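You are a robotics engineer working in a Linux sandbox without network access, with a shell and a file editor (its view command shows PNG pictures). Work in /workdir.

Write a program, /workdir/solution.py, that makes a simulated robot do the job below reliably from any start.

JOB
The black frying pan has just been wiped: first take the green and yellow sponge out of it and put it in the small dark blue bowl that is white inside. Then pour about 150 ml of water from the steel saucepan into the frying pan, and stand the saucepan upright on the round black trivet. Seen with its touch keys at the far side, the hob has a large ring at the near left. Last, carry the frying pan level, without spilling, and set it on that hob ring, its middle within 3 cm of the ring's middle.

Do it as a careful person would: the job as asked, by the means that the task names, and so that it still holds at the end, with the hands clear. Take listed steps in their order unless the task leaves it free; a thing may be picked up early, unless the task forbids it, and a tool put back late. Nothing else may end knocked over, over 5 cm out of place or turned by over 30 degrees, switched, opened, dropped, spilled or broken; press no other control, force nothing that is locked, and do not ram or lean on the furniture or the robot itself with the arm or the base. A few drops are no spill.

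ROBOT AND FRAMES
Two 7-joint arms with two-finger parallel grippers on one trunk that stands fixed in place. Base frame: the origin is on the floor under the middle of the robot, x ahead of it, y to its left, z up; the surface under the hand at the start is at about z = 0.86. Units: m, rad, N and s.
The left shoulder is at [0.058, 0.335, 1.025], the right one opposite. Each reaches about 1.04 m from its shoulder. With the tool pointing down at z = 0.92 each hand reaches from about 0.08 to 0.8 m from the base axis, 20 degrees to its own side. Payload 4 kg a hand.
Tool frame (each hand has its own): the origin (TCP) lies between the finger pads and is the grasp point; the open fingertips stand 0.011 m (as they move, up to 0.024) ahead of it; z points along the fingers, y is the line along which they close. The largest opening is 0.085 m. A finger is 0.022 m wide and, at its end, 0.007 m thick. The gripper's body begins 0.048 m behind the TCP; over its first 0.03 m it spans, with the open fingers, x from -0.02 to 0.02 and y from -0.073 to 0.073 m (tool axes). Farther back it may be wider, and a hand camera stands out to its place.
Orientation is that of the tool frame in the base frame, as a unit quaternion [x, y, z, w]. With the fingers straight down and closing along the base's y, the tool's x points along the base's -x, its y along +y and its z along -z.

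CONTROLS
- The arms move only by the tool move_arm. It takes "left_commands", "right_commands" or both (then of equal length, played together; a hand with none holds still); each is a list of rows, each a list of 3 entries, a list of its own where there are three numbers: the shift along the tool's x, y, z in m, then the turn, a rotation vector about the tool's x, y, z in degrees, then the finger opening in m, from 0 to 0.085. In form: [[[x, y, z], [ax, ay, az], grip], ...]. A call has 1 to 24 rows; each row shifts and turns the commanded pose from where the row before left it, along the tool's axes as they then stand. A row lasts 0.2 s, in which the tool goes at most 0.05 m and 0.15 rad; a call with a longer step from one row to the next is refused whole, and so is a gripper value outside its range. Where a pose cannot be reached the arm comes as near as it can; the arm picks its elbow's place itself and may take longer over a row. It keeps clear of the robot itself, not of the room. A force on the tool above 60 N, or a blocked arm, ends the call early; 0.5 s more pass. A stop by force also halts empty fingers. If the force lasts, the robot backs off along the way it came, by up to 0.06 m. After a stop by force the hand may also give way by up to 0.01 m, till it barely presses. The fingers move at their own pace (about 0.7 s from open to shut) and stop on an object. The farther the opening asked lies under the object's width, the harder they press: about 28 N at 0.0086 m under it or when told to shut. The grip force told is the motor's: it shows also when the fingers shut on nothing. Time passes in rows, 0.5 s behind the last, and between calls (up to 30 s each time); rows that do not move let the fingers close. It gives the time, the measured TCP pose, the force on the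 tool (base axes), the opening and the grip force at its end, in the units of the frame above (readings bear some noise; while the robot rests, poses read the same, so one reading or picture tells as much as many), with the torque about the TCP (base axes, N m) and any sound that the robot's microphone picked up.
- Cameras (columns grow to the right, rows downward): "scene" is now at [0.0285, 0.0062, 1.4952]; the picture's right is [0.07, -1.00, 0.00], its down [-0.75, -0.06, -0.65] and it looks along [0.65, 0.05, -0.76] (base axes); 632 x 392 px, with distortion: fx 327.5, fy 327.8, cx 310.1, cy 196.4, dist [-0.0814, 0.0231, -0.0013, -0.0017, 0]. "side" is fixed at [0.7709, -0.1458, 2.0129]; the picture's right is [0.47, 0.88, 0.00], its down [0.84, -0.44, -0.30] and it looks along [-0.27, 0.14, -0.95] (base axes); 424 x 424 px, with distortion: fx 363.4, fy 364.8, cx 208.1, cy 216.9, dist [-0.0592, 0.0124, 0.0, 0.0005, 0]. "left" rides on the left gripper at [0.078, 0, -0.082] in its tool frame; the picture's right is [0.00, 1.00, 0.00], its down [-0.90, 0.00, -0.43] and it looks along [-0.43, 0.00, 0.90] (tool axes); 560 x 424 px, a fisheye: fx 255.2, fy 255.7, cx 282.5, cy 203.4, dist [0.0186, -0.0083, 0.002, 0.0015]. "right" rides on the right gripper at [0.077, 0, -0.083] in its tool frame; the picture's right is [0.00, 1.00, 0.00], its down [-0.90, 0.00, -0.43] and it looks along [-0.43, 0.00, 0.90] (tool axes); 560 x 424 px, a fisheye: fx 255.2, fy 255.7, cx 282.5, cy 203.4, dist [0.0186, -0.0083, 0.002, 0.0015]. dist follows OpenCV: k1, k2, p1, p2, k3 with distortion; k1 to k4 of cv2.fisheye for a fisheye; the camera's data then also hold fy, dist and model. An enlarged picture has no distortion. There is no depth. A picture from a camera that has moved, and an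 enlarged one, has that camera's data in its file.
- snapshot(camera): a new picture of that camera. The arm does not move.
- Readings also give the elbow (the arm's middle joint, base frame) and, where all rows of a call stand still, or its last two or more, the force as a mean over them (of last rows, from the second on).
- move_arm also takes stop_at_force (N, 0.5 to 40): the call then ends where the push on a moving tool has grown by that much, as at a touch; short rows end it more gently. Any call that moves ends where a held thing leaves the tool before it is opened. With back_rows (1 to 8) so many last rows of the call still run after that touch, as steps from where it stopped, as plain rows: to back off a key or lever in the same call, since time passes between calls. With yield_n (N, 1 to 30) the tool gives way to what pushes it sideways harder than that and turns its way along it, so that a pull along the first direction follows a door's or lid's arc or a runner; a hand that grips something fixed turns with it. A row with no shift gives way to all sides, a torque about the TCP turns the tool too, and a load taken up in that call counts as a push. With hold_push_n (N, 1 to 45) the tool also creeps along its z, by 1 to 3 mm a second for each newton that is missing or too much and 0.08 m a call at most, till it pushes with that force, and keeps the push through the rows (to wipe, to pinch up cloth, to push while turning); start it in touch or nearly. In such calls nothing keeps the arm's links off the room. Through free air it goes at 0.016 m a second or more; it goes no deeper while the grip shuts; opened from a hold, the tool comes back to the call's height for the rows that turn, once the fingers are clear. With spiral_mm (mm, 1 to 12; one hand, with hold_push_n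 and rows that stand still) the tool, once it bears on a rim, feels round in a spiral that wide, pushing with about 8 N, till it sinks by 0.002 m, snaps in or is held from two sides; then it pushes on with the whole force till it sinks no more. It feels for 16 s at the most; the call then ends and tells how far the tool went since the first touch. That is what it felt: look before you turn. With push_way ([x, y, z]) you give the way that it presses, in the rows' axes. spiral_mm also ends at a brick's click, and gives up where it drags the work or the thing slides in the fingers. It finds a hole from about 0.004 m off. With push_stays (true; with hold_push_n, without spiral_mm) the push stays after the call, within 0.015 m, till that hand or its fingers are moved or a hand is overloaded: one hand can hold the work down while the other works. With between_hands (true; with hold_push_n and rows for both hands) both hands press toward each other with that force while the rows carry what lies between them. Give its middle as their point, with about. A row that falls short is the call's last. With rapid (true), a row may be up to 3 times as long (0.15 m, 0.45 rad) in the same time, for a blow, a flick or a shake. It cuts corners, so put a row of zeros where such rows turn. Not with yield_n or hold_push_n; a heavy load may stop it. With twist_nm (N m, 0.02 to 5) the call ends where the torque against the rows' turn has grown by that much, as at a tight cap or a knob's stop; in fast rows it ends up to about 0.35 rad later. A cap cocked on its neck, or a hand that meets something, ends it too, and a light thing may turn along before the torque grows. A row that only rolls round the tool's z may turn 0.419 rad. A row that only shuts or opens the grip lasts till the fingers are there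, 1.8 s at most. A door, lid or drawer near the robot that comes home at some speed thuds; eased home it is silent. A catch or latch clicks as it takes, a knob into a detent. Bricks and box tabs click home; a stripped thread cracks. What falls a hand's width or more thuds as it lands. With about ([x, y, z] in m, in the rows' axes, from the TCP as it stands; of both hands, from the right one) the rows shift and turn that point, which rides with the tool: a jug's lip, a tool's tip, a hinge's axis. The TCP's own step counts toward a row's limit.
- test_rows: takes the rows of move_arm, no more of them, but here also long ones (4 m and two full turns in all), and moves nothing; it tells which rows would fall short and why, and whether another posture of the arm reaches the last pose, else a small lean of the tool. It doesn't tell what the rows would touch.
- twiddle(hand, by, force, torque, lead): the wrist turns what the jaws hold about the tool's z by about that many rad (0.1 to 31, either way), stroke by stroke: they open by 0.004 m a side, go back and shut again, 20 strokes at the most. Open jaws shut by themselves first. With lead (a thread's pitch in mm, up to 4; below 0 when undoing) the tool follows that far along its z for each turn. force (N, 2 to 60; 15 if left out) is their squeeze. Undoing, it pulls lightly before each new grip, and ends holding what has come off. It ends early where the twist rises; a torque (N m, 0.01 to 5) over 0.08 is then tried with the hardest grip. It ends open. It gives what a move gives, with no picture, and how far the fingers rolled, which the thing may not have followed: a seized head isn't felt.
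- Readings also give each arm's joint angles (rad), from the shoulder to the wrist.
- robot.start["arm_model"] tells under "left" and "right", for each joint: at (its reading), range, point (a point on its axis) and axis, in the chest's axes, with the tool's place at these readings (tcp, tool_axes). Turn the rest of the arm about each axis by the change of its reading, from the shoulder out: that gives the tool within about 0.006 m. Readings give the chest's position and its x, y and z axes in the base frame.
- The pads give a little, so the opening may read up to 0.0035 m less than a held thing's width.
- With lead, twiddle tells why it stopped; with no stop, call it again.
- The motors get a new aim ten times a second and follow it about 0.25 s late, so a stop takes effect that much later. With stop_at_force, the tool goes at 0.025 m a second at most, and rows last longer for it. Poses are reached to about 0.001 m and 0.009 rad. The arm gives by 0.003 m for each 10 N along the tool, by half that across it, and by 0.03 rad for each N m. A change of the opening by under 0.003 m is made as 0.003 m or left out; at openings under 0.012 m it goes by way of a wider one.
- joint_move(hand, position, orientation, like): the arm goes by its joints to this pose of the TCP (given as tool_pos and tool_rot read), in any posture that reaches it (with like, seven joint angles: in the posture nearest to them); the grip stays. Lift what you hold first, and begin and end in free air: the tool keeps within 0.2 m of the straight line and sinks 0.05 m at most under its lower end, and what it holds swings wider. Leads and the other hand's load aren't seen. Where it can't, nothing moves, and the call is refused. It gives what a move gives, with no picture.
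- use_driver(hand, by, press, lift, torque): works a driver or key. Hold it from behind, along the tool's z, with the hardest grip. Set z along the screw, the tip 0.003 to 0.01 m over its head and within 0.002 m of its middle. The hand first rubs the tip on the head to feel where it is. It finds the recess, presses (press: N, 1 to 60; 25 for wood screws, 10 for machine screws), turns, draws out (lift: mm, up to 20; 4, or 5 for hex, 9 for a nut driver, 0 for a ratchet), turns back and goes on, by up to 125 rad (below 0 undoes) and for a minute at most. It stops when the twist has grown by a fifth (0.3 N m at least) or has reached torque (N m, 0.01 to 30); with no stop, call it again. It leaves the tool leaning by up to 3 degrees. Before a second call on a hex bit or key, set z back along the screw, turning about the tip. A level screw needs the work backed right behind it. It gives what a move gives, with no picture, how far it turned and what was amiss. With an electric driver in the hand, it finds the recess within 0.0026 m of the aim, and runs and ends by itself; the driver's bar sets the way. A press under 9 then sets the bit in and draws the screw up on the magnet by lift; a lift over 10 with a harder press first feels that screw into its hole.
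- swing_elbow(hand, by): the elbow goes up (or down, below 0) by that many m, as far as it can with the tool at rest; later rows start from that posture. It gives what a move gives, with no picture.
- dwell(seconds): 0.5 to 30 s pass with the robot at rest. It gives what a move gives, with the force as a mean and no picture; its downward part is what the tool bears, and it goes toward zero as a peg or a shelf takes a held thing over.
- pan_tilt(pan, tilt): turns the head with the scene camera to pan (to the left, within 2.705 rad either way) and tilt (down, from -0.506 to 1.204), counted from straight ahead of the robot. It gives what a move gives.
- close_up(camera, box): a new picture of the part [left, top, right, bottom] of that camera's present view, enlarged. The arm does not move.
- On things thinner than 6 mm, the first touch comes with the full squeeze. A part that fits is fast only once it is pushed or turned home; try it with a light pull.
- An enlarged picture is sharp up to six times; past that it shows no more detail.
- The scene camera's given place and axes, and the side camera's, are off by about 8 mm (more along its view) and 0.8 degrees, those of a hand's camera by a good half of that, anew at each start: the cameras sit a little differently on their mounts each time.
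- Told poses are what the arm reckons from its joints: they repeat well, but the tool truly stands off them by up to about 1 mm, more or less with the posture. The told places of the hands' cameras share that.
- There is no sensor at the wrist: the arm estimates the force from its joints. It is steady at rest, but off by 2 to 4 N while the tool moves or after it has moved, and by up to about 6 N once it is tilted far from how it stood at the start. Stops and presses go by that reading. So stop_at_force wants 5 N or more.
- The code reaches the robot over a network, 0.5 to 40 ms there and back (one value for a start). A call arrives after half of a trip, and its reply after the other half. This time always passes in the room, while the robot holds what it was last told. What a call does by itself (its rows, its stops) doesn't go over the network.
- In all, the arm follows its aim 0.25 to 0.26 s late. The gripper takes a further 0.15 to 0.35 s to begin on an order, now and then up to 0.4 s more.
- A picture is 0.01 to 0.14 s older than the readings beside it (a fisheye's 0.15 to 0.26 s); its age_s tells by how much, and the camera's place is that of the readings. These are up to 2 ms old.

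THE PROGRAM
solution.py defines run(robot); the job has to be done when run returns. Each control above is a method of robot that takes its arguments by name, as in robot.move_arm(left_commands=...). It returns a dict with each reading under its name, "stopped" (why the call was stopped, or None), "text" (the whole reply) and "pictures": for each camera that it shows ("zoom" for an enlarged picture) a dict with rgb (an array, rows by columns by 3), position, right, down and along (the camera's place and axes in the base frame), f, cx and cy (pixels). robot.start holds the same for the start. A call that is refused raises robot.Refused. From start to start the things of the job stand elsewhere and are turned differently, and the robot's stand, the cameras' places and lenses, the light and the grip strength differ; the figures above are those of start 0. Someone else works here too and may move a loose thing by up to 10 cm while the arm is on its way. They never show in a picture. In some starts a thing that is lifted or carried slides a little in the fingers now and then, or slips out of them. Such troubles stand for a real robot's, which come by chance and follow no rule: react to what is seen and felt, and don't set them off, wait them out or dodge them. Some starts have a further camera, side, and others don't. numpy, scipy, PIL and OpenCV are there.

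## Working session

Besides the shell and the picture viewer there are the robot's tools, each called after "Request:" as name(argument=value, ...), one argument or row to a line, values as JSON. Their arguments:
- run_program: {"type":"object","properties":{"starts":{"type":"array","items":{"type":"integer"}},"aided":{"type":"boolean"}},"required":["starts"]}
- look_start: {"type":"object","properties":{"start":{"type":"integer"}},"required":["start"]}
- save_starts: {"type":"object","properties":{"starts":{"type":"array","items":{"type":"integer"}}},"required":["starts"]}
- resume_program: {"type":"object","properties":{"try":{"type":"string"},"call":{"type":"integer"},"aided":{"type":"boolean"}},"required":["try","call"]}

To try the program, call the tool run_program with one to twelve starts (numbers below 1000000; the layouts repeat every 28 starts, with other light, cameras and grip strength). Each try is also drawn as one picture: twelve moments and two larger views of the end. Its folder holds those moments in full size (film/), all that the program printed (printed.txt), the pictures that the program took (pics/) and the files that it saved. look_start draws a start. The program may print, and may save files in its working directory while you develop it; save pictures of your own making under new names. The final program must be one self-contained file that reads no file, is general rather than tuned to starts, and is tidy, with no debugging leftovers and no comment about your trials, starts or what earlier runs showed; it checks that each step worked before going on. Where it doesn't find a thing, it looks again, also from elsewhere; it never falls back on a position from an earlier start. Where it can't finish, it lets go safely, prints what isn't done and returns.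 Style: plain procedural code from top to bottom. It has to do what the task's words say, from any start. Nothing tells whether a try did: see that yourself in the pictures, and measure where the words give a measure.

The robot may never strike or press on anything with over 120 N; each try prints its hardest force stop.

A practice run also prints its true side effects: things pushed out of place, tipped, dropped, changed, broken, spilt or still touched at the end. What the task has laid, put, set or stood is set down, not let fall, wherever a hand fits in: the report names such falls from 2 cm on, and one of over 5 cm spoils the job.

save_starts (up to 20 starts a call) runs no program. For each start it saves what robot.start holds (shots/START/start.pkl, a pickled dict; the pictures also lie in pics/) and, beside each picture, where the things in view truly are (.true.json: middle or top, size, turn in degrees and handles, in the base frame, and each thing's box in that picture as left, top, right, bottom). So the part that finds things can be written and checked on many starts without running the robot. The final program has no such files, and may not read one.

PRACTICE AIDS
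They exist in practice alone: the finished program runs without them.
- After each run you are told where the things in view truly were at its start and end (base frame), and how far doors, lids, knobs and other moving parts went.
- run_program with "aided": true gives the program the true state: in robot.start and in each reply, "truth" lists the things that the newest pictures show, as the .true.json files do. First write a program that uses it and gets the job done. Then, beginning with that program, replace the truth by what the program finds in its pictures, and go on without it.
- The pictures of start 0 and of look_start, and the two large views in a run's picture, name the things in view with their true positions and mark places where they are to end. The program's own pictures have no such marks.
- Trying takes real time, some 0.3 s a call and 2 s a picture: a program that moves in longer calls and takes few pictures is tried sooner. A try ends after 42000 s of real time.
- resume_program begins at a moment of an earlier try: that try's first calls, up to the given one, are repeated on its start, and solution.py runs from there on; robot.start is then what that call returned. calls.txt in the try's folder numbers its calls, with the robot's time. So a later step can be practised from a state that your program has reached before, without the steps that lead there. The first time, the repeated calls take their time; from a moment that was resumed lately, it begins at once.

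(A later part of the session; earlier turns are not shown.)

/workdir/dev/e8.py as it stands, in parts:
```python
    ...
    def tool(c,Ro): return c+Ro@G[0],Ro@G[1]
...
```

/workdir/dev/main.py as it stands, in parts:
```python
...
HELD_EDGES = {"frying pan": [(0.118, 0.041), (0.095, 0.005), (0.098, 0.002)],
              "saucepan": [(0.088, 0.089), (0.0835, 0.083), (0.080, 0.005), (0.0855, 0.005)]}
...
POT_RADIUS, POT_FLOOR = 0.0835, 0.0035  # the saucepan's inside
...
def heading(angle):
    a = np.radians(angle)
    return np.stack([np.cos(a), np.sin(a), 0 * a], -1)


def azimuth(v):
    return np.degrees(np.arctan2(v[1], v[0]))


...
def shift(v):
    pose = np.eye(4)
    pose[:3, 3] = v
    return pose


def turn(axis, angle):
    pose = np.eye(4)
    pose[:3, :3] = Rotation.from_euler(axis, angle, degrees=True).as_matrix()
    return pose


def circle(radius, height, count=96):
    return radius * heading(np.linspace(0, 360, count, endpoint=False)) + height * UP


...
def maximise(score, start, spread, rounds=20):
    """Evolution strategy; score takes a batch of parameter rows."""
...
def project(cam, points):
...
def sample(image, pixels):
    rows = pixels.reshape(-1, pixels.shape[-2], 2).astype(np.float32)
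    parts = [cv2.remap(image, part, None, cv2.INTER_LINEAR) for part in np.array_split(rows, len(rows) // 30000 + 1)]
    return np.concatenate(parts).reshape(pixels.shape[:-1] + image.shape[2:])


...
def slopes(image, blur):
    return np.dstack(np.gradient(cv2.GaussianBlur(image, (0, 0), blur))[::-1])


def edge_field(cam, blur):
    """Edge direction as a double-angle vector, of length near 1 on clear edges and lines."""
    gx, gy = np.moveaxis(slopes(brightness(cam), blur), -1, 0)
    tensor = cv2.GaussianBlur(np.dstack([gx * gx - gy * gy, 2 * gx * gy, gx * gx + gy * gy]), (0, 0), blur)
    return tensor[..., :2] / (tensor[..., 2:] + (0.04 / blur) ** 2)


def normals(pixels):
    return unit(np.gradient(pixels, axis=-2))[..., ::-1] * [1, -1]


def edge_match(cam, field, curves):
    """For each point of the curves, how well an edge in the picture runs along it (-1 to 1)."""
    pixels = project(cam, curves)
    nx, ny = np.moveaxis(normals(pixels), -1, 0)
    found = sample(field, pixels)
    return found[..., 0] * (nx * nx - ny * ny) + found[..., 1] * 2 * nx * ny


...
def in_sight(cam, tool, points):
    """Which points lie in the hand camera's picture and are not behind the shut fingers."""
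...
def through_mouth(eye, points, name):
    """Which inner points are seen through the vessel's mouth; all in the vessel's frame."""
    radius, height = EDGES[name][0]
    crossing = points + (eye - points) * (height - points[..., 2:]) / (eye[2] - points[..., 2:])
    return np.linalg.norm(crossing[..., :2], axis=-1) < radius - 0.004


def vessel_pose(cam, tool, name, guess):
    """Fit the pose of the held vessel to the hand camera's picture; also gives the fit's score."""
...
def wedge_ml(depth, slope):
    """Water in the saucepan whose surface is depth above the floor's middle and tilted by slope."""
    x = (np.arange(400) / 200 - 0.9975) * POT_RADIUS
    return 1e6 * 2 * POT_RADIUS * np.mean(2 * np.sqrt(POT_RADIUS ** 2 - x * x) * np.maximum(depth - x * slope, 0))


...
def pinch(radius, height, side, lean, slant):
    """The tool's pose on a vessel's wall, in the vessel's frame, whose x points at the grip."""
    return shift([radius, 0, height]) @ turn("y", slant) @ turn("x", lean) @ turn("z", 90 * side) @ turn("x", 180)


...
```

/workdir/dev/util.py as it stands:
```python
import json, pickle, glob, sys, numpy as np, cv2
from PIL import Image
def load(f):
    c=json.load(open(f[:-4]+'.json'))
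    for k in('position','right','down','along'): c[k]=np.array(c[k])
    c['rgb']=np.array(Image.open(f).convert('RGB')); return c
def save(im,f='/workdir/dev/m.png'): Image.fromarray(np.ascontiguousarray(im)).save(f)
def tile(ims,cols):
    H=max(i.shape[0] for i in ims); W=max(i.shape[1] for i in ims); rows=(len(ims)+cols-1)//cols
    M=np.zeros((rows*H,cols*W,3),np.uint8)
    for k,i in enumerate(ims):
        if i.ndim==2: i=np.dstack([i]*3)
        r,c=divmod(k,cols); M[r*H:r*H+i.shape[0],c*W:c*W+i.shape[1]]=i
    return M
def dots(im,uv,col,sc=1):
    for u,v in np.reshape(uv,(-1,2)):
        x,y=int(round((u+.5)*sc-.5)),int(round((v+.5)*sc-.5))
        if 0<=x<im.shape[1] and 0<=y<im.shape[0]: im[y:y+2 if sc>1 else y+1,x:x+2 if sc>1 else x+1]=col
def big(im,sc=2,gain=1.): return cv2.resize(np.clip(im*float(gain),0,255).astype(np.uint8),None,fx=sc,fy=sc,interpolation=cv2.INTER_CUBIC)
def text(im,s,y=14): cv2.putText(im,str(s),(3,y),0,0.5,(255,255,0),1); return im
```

```bash
cd /workdir; cat > dev/t9.py <<'E'
import sys,pickle; sys.path.insert(0,'dev')
from util import *
L=pickle.load(open('runs/015_start32/log.pkl','rb'))
for i in (10,20): print(i,L[i]['now'],[t for t in L[i]['truth'] if t['name']=='saucepan'])
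L2=pickle.load(open('runs/015_start29/log.pkl','rb'))
save(tile([big(L[i]['cam']['rgb'],1.5,1.3) for i in (10,20)]+[big(L2[i]['cam']['rgb'],1.5,1.3) for i in (10,13)],2))
E
python3 dev/t9.py
```

```text
10 {'stopped': None, 'text': "time_s: 81.5\nleft_tool_pos: [0.346, 0.728, 1.1698]\nleft_tool_rot: [0.884, 0.452, 0.107, -0.055]\nleft_wrist_force: [-0.9, -2.5, 1.3]\nleft_moment: [0.42, -0.18, -0.13]\nleft_width: 0.0851\nleft_grasp_force: 0.0\nleft_joint angles: [-0.913, 0.25, 0.056, 1.201, -0.017, 1.452, 0.019]\nleft_elbow: [0.119, 0.4159, 1.4321]\nright_tool_pos: [0.5908, -0.3933, 0.9644]\nright_tool_rot: [-0.308, 0.951, 0.001, 0.001]\nright_wrist_force: [-0.4, -0.6, -10.7]\nright_moment: [-0.45, -0.64, 0.04]\nright_width: 0.0036\nright_grasp_force: 27.6\nright_joint angles: [-0.117, 0.595, 0.009, 1.295, -0.007, 1.25, -2.388]\nright_elbow: [0.2941, -0.363, 1.3731]\nright joints allow a turn about the tool's z of: [1.396, -6.109]\nchest position: [0.0, -0.0001, 1.0248]\nchest axes: [[1.0, 0.0, -0.0002], [0.0, 1.0, 0.0001], [0.0002, -0.0001, 1.0]]\nhead pan, tilt: [-0.051, 0.871]", 'time_s': 81.5, 'left_tool_pos': [0.346, 0.728, 1.1698], 'left_tool_rot': [0.884, 0.452, 0.107, -0.055], 'left_wrist_force': [-0.9, -2.5, 1.3], 'left_moment': [0.42, -0.18, -0.13], 'left_width': 0.0851, 'left_grasp_force': 0.0, 'left_joint angles': [-0.913, 0.25, 0.056, 1.201, -0.017, 1.452, 0.019], 'left_elbow': [0.119, 0.4159, 1.4321], 'right_tool_pos': [0.5908, -0.3933, 0.9644], 'right_tool_rot': [-0.308, 0.951, 0.001, 0.001], 'right_wrist_force': [-0.4, -0.6, -10.7], 'right_moment': [-0.45, -0.64, 0.04], 'right_width': 0.0036, 'right_grasp_force': 27.6, 'right_joint angles': [-0.117, 0.595, 0.009, 1.295, -0.007, 1.25, -2.388], 'right_elbow': [0.2941, -0.363, 1.3731], "right joints allow a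 turn about the tool's z of": [1.396, -6.109], 'chest position': [0.0, -0.0001, 1.0248], 'chest axes': [[1.0, 0.0, -0.0002], [0.0, 1.0, 0.0001], [0.0002, -0.0001, 1.0]], 'head pan, tilt': [-0.051, 0.871]} [{'name': 'saucepan', 'centre': [0.546, -0.411, 0.945], 'size': [0.344, 0.178, 0.097], 'yaw': -88.0, 'tilt': 3, 'foot_top_z': [0.887, 1.002], 'handles': [[0.548, -0.519, 0.985]]}]
20 {'stopped': None, 'text': "time_s: 167.3\nleft_tool_pos: [0.3459, 0.7281, 1.1698]\nleft_tool_rot: [0.884, 0.452, 0.107, -0.055]\nleft_wrist_force: [-1.7, -1.9, 1.3]\nleft_moment: [0.25, -0.23, -0.02]\nleft_width: 0.0851\nleft_grasp_force: 0.1\nleft_joint angles: [-0.911, 0.25, 0.058, 1.201, -0.017, 1.452, 0.019]\nleft_elbow: [0.12, 0.4161, 1.4318]\nright_tool_pos: [0.5007, -0.4005, 0.969]\nright_tool_rot: [0.955, -0.297, 0.007, -0.004]\nright_wrist_force: [-0.3, -3.1, -3.5]\nright_moment: [0.22, -0.14, -0.18]\nright_width: 0.0073\nright_grasp_force: 31.2\nright_joint angles: [-0.187, 0.387, -0.03, 1.63, 0.007, 1.11, -0.445]\nright_elbow: [0.215, -0.365, 1.4139]\nright joints allow a turn about the tool's z of: [3.665, -4.538]\nchest position: [-0.0002, -0.0001, 1.0248]\nchest axes: [[1.0, 0.0, 0.0], [0.0, 1.0, 0.0001], [0.0, -0.0001, 1.0]]\nhead pan, tilt: [-0.051, 0.871]", 'time_s': 167.3, 'left_tool_pos': [0.3459, 0.7281, 1.1698], 'left_tool_rot': [0.884, 0.452, 0.107, -0.055], 'left_wrist_force': [-1.7, -1.9, 1.3], 'left_moment': [0.25, -0.23, -0.02], 'left_width': 0.0851, 'left_grasp_force': 0.1, 'left_joint angles': [-0.911, 0.25, 0.058, 1.201, -0.017, 1.452, 0.019], 'left_elbow': [0.12, 0.4161, 1.4318], 'right_tool_pos': [0.5007, -0.4005, 0.969], 'right_tool_rot': [0.955, -0.297, 0.007, -0.004], 'right_wrist_force': [-0.3, -3.1, -3.5], 'right_moment': [0.22, -0.14, -0.18], 'right_width':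 0.0073, 'right_grasp_force': 31.2, 'right_joint angles': [-0.187, 0.387, -0.03, 1.63, 0.007, 1.11, -0.445], 'right_elbow': [0.215, -0.365, 1.4139], "right joints allow a turn about the tool's z of": [3.665, -4.538], 'chest position': [-0.0002, -0.0001, 1.0248], 'chest axes': [[1.0, 0.0, 0.0], [0.0, 1.0, 0.0001], [0.0, -0.0001, 1.0]], 'head pan, tilt': [-0.051, 0.871]} [{'name': 'saucepan', 'centre': [0.542, -0.411, 0.909], 'size': [0.344, 0.178, 0.097], 'yaw': -91.0, 'tilt': 0, 'foot_top_z': [0.86, 0.957], 'handles': [[0.54, -0.52, 0.945]]}]
```

View /workdir/dev/m.png

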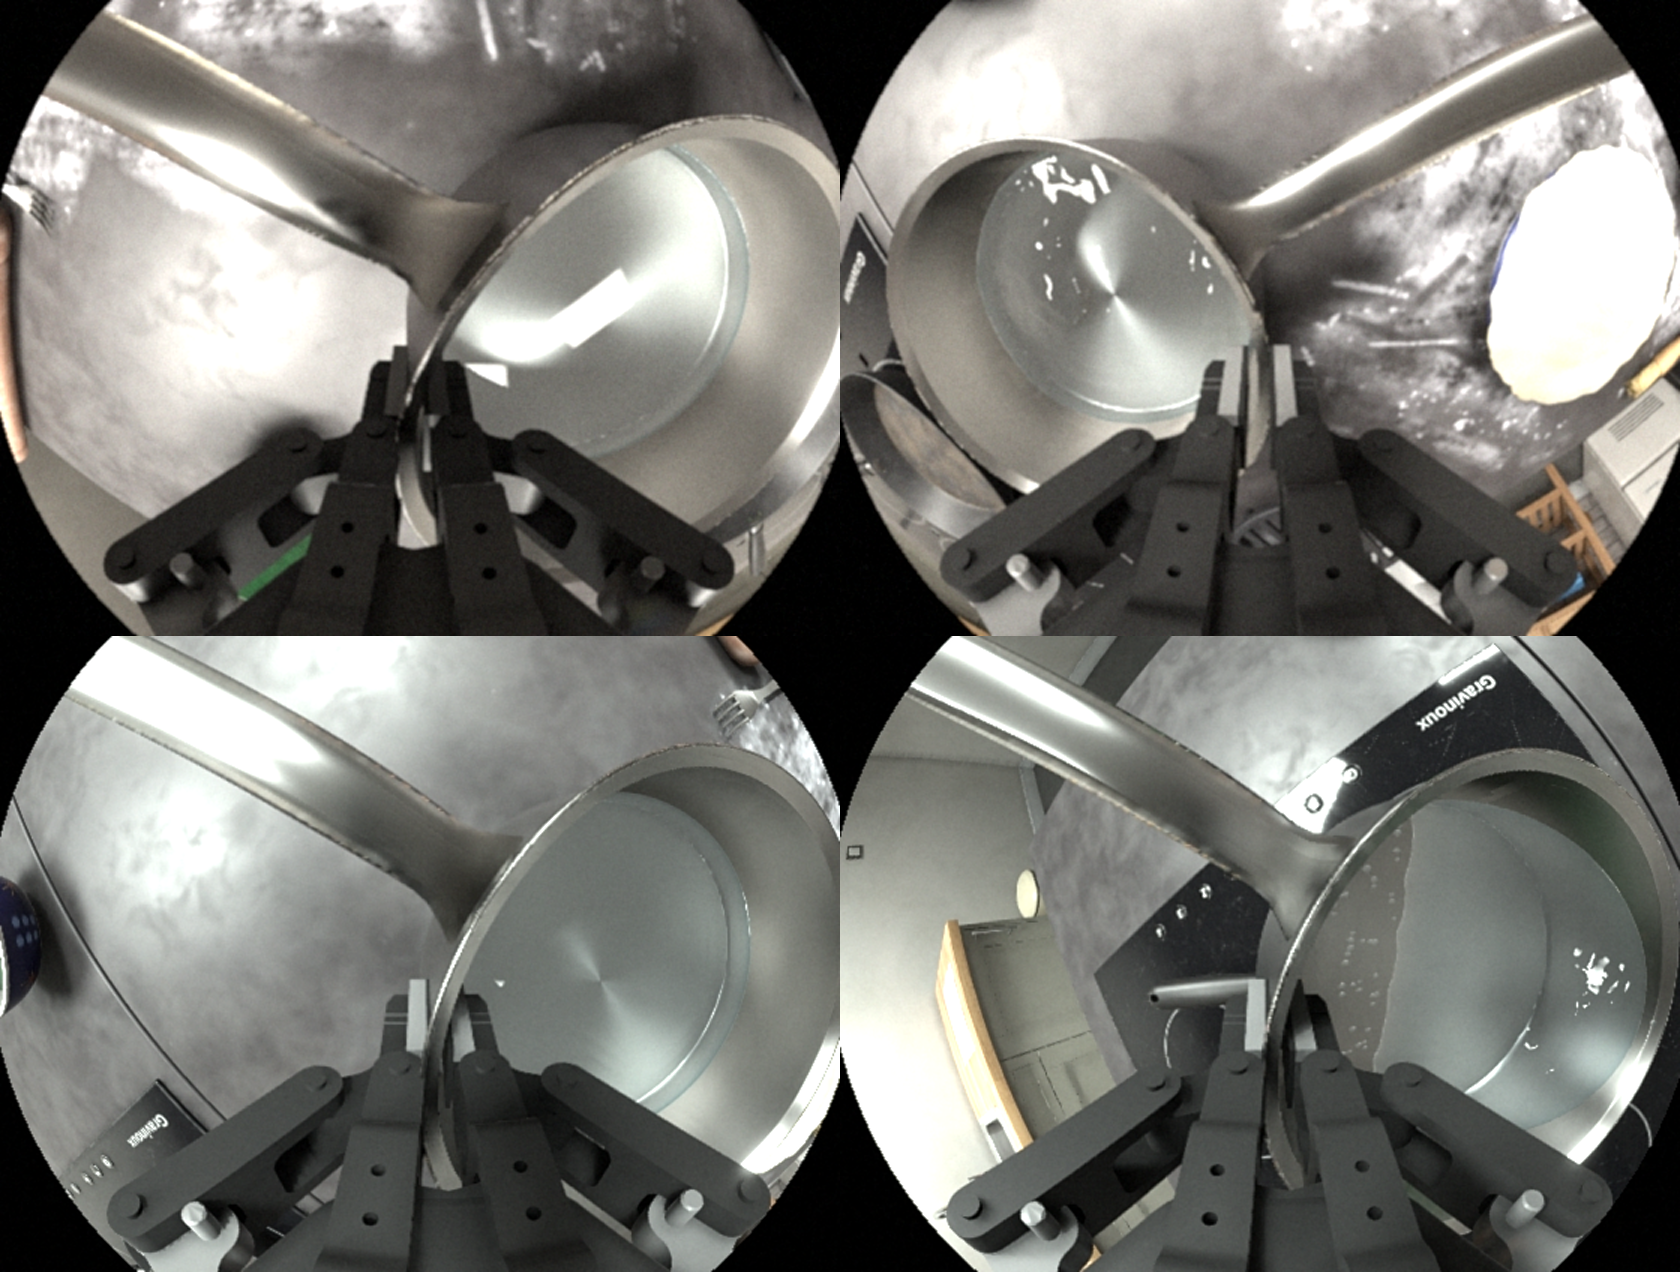

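```bash
cd /workdir; cat > dev/t9.py <<'E'
import sys,pickle; sys.path.insert(0,'dev')
from util import *
exec(open('dev/main.py').read())
ims=[]
for run,idx in (('015_start32',(10,14)),('015_start29',(10,13,28,33))):
  L=pickle.load(open(f'runs/{run}/log.pkl','rb'))
  for i in idx:
    e=L[i]; c=[c for c in e['calls'] if c[0]=='held'][0]; cam=e['cam']
    pose,s=vessel_pose(cam,c[2],c[1],c[3])
    im=big(cam['rgb'],2,1.3)
    for (r,h),col in zip(HELD_EDGES['saucepan'],[(255,0,0),(0,255,255),(0,255,0),(255,255,0)]):
        dots(im,project(cam,circle(r,h,200)@pose[:3,:3].T+pose[:3,3]),col,2)
    t=[t for t in e['truth'] if t['name']=='saucepan'][0]
    ims.append(text(np.ascontiguousarray(im[100:760,480:]),'%s %d %.2f tilt %.1f true %s'%(run,i,s,np.degrees(np.arccos(pose[2,2])),t['tilt'])))
save(tile(ims,3))
E
python3 dev/t9.py
```

```text
(no output)
```

View /workdir/dev/m.png

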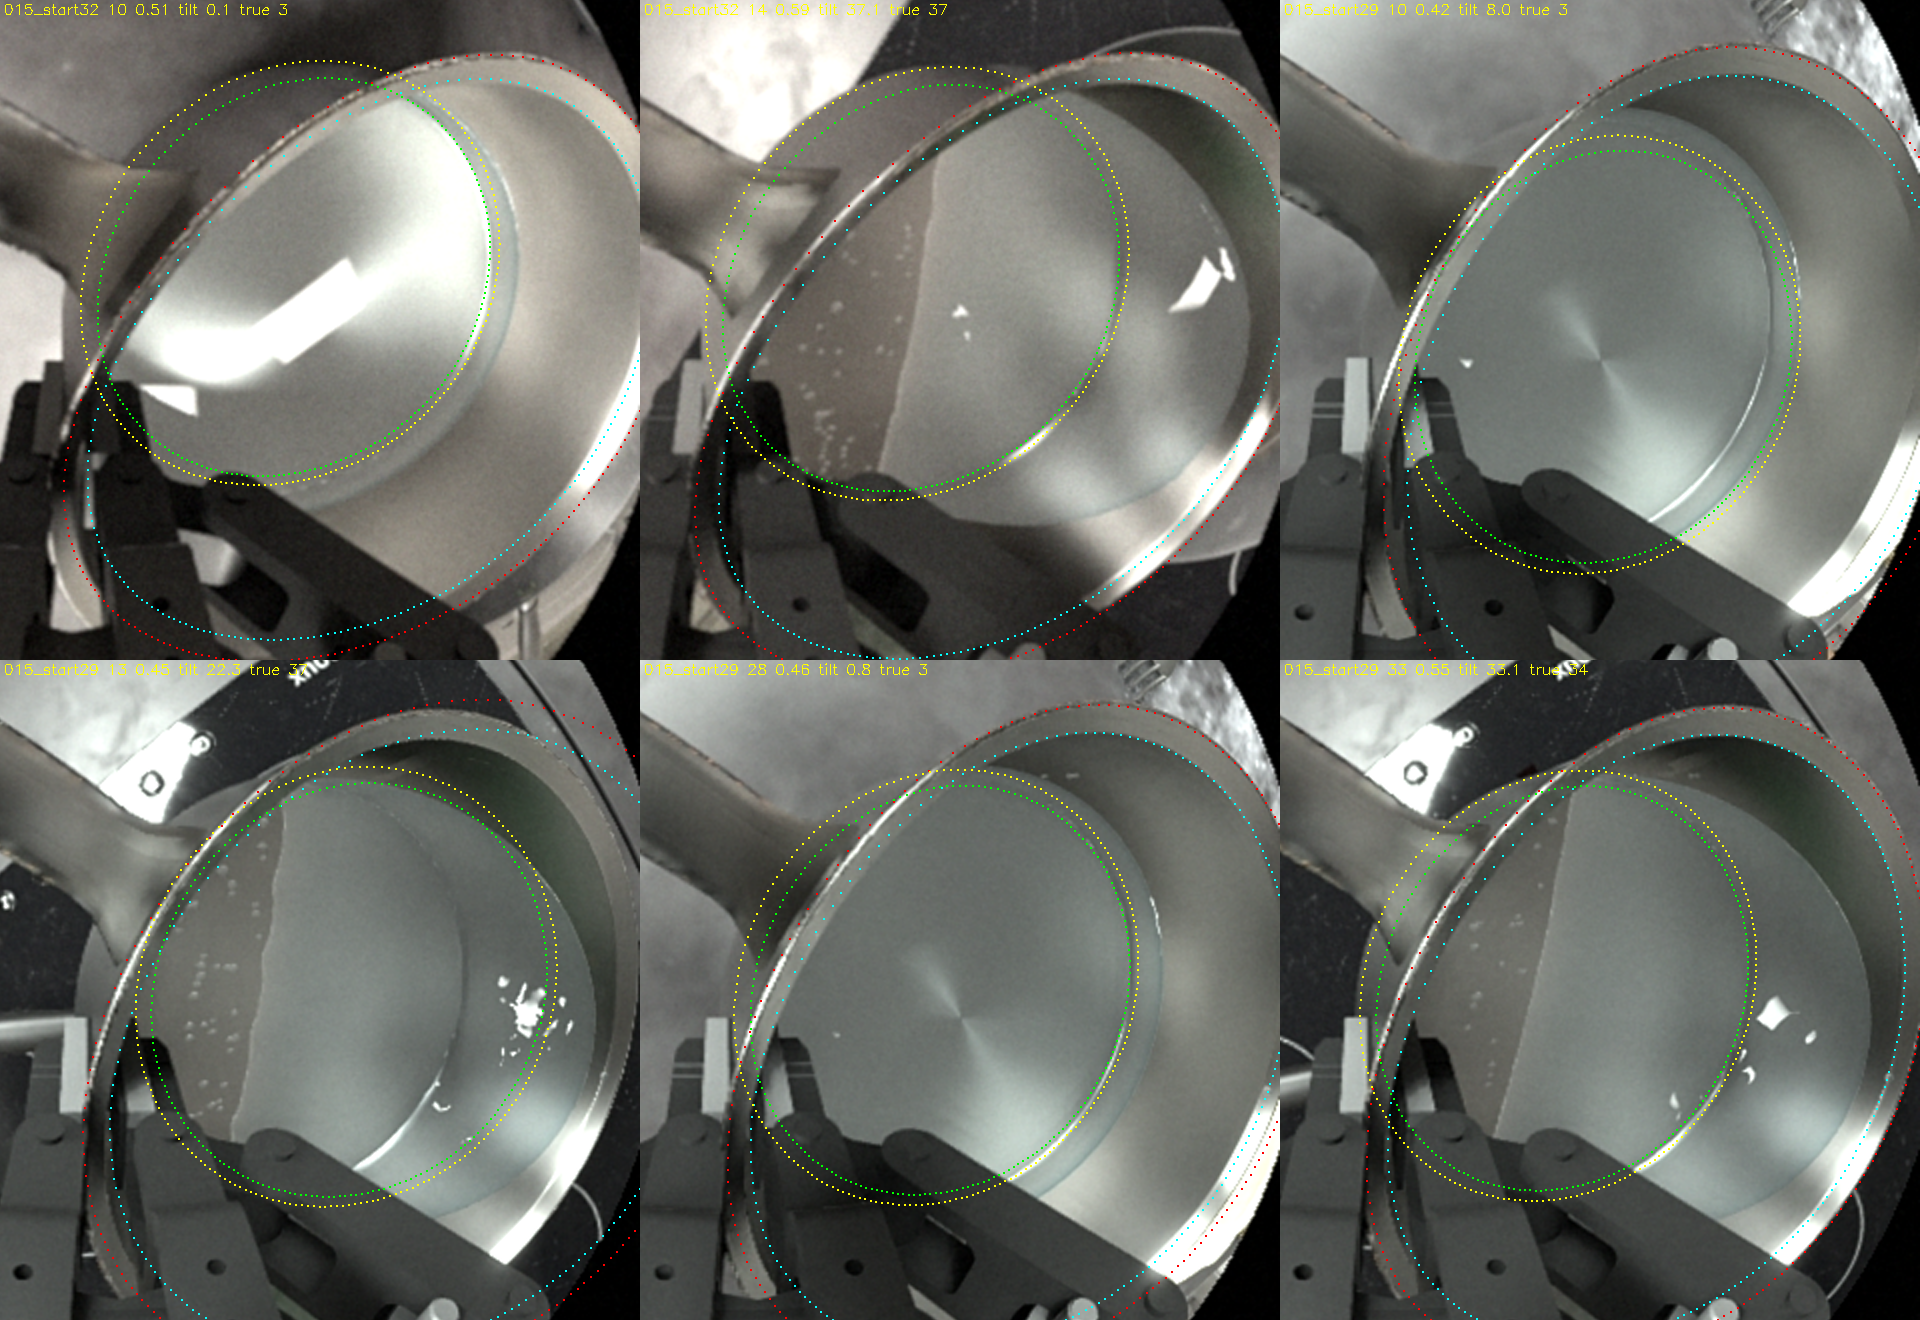

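```bash
cd /workdir; cat > dev/q3.py <<'E'
HELD_EDGES["saucepan"]=[(0.088, 0.089), (0.0835, 0.083), (0.0855, 0.005)]
def nudged(guess, tool, x):
    poses = np.tile(guess, (len(x), 1, 1))
    poses[:, :3, :3] = guess[:3, :3] @ Rotation.from_rotvec(x[:, 3:5] @ np.eye(3)[:2]).as_matrix()
    poses[:, :3, 3] = tool[:3, 3] + x[:, :3] - poses[:, :3, :3] @ np.linalg.solve(guess, tool[:, 3])[:3]
    return poses

def placed(poses, points):
    return points @ np.swapaxes(poses[..., :3, :3], -1, -2) + poses[..., None, :3, 3]

def water_edge(depth, gradient):
    slope, uphill = np.linalg.norm(gradient, axis=1)[:, None] + 1e-6, azimuth(gradient.T)[:, None]
    end = np.degrees(np.arccos(np.clip(depth / slope / POT_RADIUS, -1, 1)))
    wall = POT_RADIUS * heading(uphill + end + (180 - end) * np.linspace(0, 2, 72))
    points = np.hstack([wall, np.linspace(wall[:, -1], wall[:, 0], 42, axis=1)[:, 1:-1]])
    points[..., 2] = POT_FLOOR + depth - (points[..., :2] * gradient[:, None]).sum(-1)
    return points

def joint(cam, tool, guess, name="saucepan", lum=0.5, gain=60, wsig=0.012, prior=0.004):
    eye = (cam["position"] - guess[:3, 3]) @ guess[:3, :3]
    curves = np.array([circle(r, h, 128) for r, h in HELD_EDGES[name]])
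    weights = in_sight(cam, tool, placed(guess, curves))
    weights[1:-1] &= through_mouth(eye, curves[1:-1], name)
    weights[-1] &= (curves[-1] * (eye - curves[-1]))[:, :2].sum(1) > 0
    weights = weights / weights.sum()
    spread = np.array([0.004, 0.004, 0.004, 0.04, 0.04, 0.1, wsig, wsig])
    tint = np.log(cam["rgb"].astype(np.float32) + 8) @ np.float32([-1, 0.5, 0.5])
    def outline(x):
        return (edge_match(cam, field, placed(nudged(guess, tool, x)[:, None], curves)) * weights).sum((1, 2))
    def water(x):
        poses = nudged(guess, tool, x)
        inner = water_edge(x[:, 5:6], poses[:, 2, :2] / poses[:, 2, 2:3] + x[:, 6:])
        points = placed(poses, inner); pixels = project(cam, points)
        seen = through_mouth(eye, inner, "saucepan") & in_sight(cam, tool, points)
        seen[:, 72:] &= np.linalg.norm(inner[:, 71] - inner[:, 0], axis=-1)[:, None] > 0.04
        each = np.tanh((sample(tfield, pixels) * normals(pixels)).sum(-1)) + lum * edge_match(cam, field, points)
        return (each * seen).sum(1) / (seen.sum(1) + 10)
    x = np.zeros(8)
    field, tfield = edge_field(cam, 3.0), slopes(tint, 3.0) * gain * 1.7
    x[:5] = maximise(lambda x: outline(x) - prior * ((x / spread[:5]) ** 2).sum(1), x[:5], spread[:5], 10)
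    level = guess[2, :2] / guess[2, 2]
    xs = x + np.arange(-0.9 * POT_RADIUS * np.linalg.norm(level), 0.05, 0.0005)[:, None] * np.eye(8)[5]
    x = xs[water(xs).argmax()]
    s = spread * [0.7,0.7,0.7,0.7,0.7,0.03,1,1]
    for blur in (2.5, 1.3):
        field, tfield = edge_field(cam, blur), slopes(tint, blur * 1.2) * gain * blur / 1.5
        x = maximise(lambda x: outline(x) + water(x) - prior * ((x / spread) ** 2).sum(1), x, s, 16); s = s / 2.5
    pose = nudged(guess, tool, x[None])[0]
    g = pose[2, :2] / pose[2, 2] + x[6:]
    return pose, wedge_ml(x[5], np.linalg.norm(g)), outline(x[None])[0], water(x[None])[0], x, placed(pose, water_edge(x[None, 5:6], g[None]))[0]
E
cat > dev/t9.py <<'E'
import sys,pickle,time; sys.path.insert(0,'dev')
from util import *
exec(open('dev/main.py').read()); exec(open('dev/q3.py').read())
from multiprocessing import Pool
jobs=[]
for run,hold in (('015_start32',pinch(0.0845,0.068,-1,0,0)),('015_start29',pinch(0.0845,0.068,-1,-12,0))):
  L=pickle.load(open(f'runs/{run}/log.pkl','rb'))
  for i,e in enumerate(L):
    c=[c for c in e['calls'] if c[0]=='held']
    if c and (run,i)!=('015_start32',20): jobs.append((run,i,e,c[0],hold))
def f(j):
    run,i,e,c,hold=j; cam=e['cam']; tool=c[2]
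    sag=shift([0.0845,0,0.068])@turn('y',-2.5)@shift([-0.0845,0,-0.068])
    guess=tool@np.linalg.inv(hold)@sag
    t0=time.time(); pose,ml,so,sw,x,W=joint(cam,tool,guess)
    im=big(cam['rgb'],2,1.3)
    for (r,h),col in zip(HELD_EDGES['saucepan'],[(255,0,0),(0,255,255),(255,255,0)]):
        dots(im,project(cam,circle(r,h,200)@pose[:3,:3].T+pose[:3,3]),col,2)
    dots(im,project(cam,W),(0,255,0),2)
    t=[t for t in e['truth'] if t['name']=='saucepan'][0]
    s='%s %d o%.2f w%.2f tilt %.1f true %s ml %.0f'%(run[4:],i,so,sw,np.degrees(np.arccos(pose[2,2])),t['tilt'],ml)
    return s+' '+str(np.round(x[:3]@tool[:3,:3]*1000,1))+str(np.round(np.degrees(x[[3,4,6,7]]),1))+' %.1fs'%(time.time()-t0),text(np.ascontiguousarray(im[100:760,480:]),s)
cv2.setNumThreads(1)
with Pool() as p: R=p.map(f,jobs)
for s,_ in R: print(s)
save(tile([R[k][1] for k in (0,3,6,8,11,len(R)-1)],3))
E
nproc; OMP_NUM_THREADS=1 python3 dev/t9.py
```

```text
2
start32 10 o0.65 w0.57 tilt 2.7 true 3 ml 408 [ 2.4 -2.3  2. ][ 1.3  0.1  0.1 -0.1] 0.6s
start32 12 o0.55 w0.57 tilt 1.9 true 3 ml 411 [ 1.9 -2.8  3.5][ 0.2  0.8 -0.   0.1] 0.5s
start32 13 o0.71 w0.69 tilt 27.5 true 27 ml 399 [ 2.6 -3.1  0.9][ 1.  -0.4 -0.   0. ] 0.5s
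start32 14 o0.72 w0.66 tilt 36.9 true 37 ml 408 [ 2.4 -2.9  3.1][ 0.6  0.4 -0.7 -0.6] 0.5s
start32 15 o0.72 w0.66 tilt 36.8 true 37 ml 408 [ 2.3 -3.   3.3][ 0.6  0.5 -0.6 -0.6] 0.6s
start32 16 o0.72 w0.65 tilt 36.8 true 37 ml 410 [ 2.3 -2.9  3.4][ 0.5  0.5 -0.6 -0.6] 0.5s
start29 10 o0.49 w0.60 tilt 2.0 true 3 ml 453 [ 2.8  2.3 -0.8][ 0.6  0.4 -0.  -0.4] 0.5s
start29 12 o0.48 w0.63 tilt 8.6 true 10 ml 489 [ 2.7  2.2 -1.6][ 1.1  0.2  0.1 -0.8] 0.5s
start29 13 o0.70 w0.59 tilt 36.0 true 37 ml 452 [1.2 0.8 4.4][ 0.7 -1.2 -0.6  0.2] 0.5s
start29 14 o0.70 w0.58 tilt 36.0 true 37 ml 454 [1.2 1.1 4.5][ 0.9 -1.2 -0.6  0. ] 0.5s
start29 15 o0.70 w0.59 tilt 35.9 true 37 ml 459 [1.2 1.  4.8][ 0.7 -1.1 -0.7 -0.1] 0.5s
start29 19 o0.49 w0.60 tilt 2.6 true 3 ml 520 [ 3.8  1.6 -1.5][ 0.7  0.   0.6 -0.3] 0.5s
start29 21 o0.52 w0.64 tilt 9.1 true 10 ml 460 [ 3.9  2.1 -0.2][ 0.4  0.   0.2 -0.3] 0.5s
start29 22 o0.64 w0.61 tilt 34.4 true 35 ml 455 [ 3.4  2.  -0.2][ 0.4  0.  -0.3 -0.2] 0.5s
start29 23 o0.64 w0.61 tilt 34.3 true 35 ml 459 [3.3 2.1 0.3][ 0.3  0.2 -0.3 -0.4] 0.5s
start29 24 o0.64 w0.62 tilt 34.4 true 35 ml 458 [ 3.4  2.  -0.3][ 0.3 -0.  -0.3 -0.3] 0.5s
start29 28 o0.48 w0.60 tilt 2.4 true 3 ml 462 [ 3.1  2.1 -1.1][ 0.3  0.4  0.  -0.9] 0.5s
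start29 30 o0.52 w0.64 tilt 3.4 true 4 ml 434 [3.  1.6 2.5][-0.1 -1.2 -0.4 -0. ] 0.5s
start29 31 o0.67 w0.64 tilt 33.5 true 34 ml 454 [2.4 1.3 2.9][ 0.1 -0.9 -0.3 -0.1] 0.5s
start29 32 o0.67 w0.63 tilt 33.5 true 34 ml 454 [2.5 1.4 2.8][ 0.3 -1.  -0.4 -0.1] 0.5s
start29 33 o0.67 w0.62 tilt 33.6 true 34 ml 455 [2.6 1.5 2.7][ 0.3 -1.1 -0.4 -0.1] 0.5s
start29 37 o0.50 w0.61 tilt 2.6 true 3 ml 456 [ 2.5  2.  -0.9][ 0.2  0.3  0.  -0.6] 0.5s
start29 39 o0.49 w0.63 tilt 8.9 true 10 ml 464 [2.4 2.2 0.5][ 0.4  0.3  0.  -0.3] 0.5s
start29 40 o0.63 w0.63 tilt 34.6 true 35 ml 457 [ 2.7  1.8 -0.2][ 0.4  0.2 -0.4 -0.3] 0.5s
start29 41 o0.64 w0.63 tilt 34.7 true 35 ml 457 [ 2.7  1.9 -0.3][ 0.4  0.1 -0.5 -0.2] 0.5s
start29 42 o0.64 w0.63 tilt 34.7 true 35 ml 456 [ 2.7  1.8 -0.3][ 0.4  0.1 -0.5 -0.2] 0.5s
```

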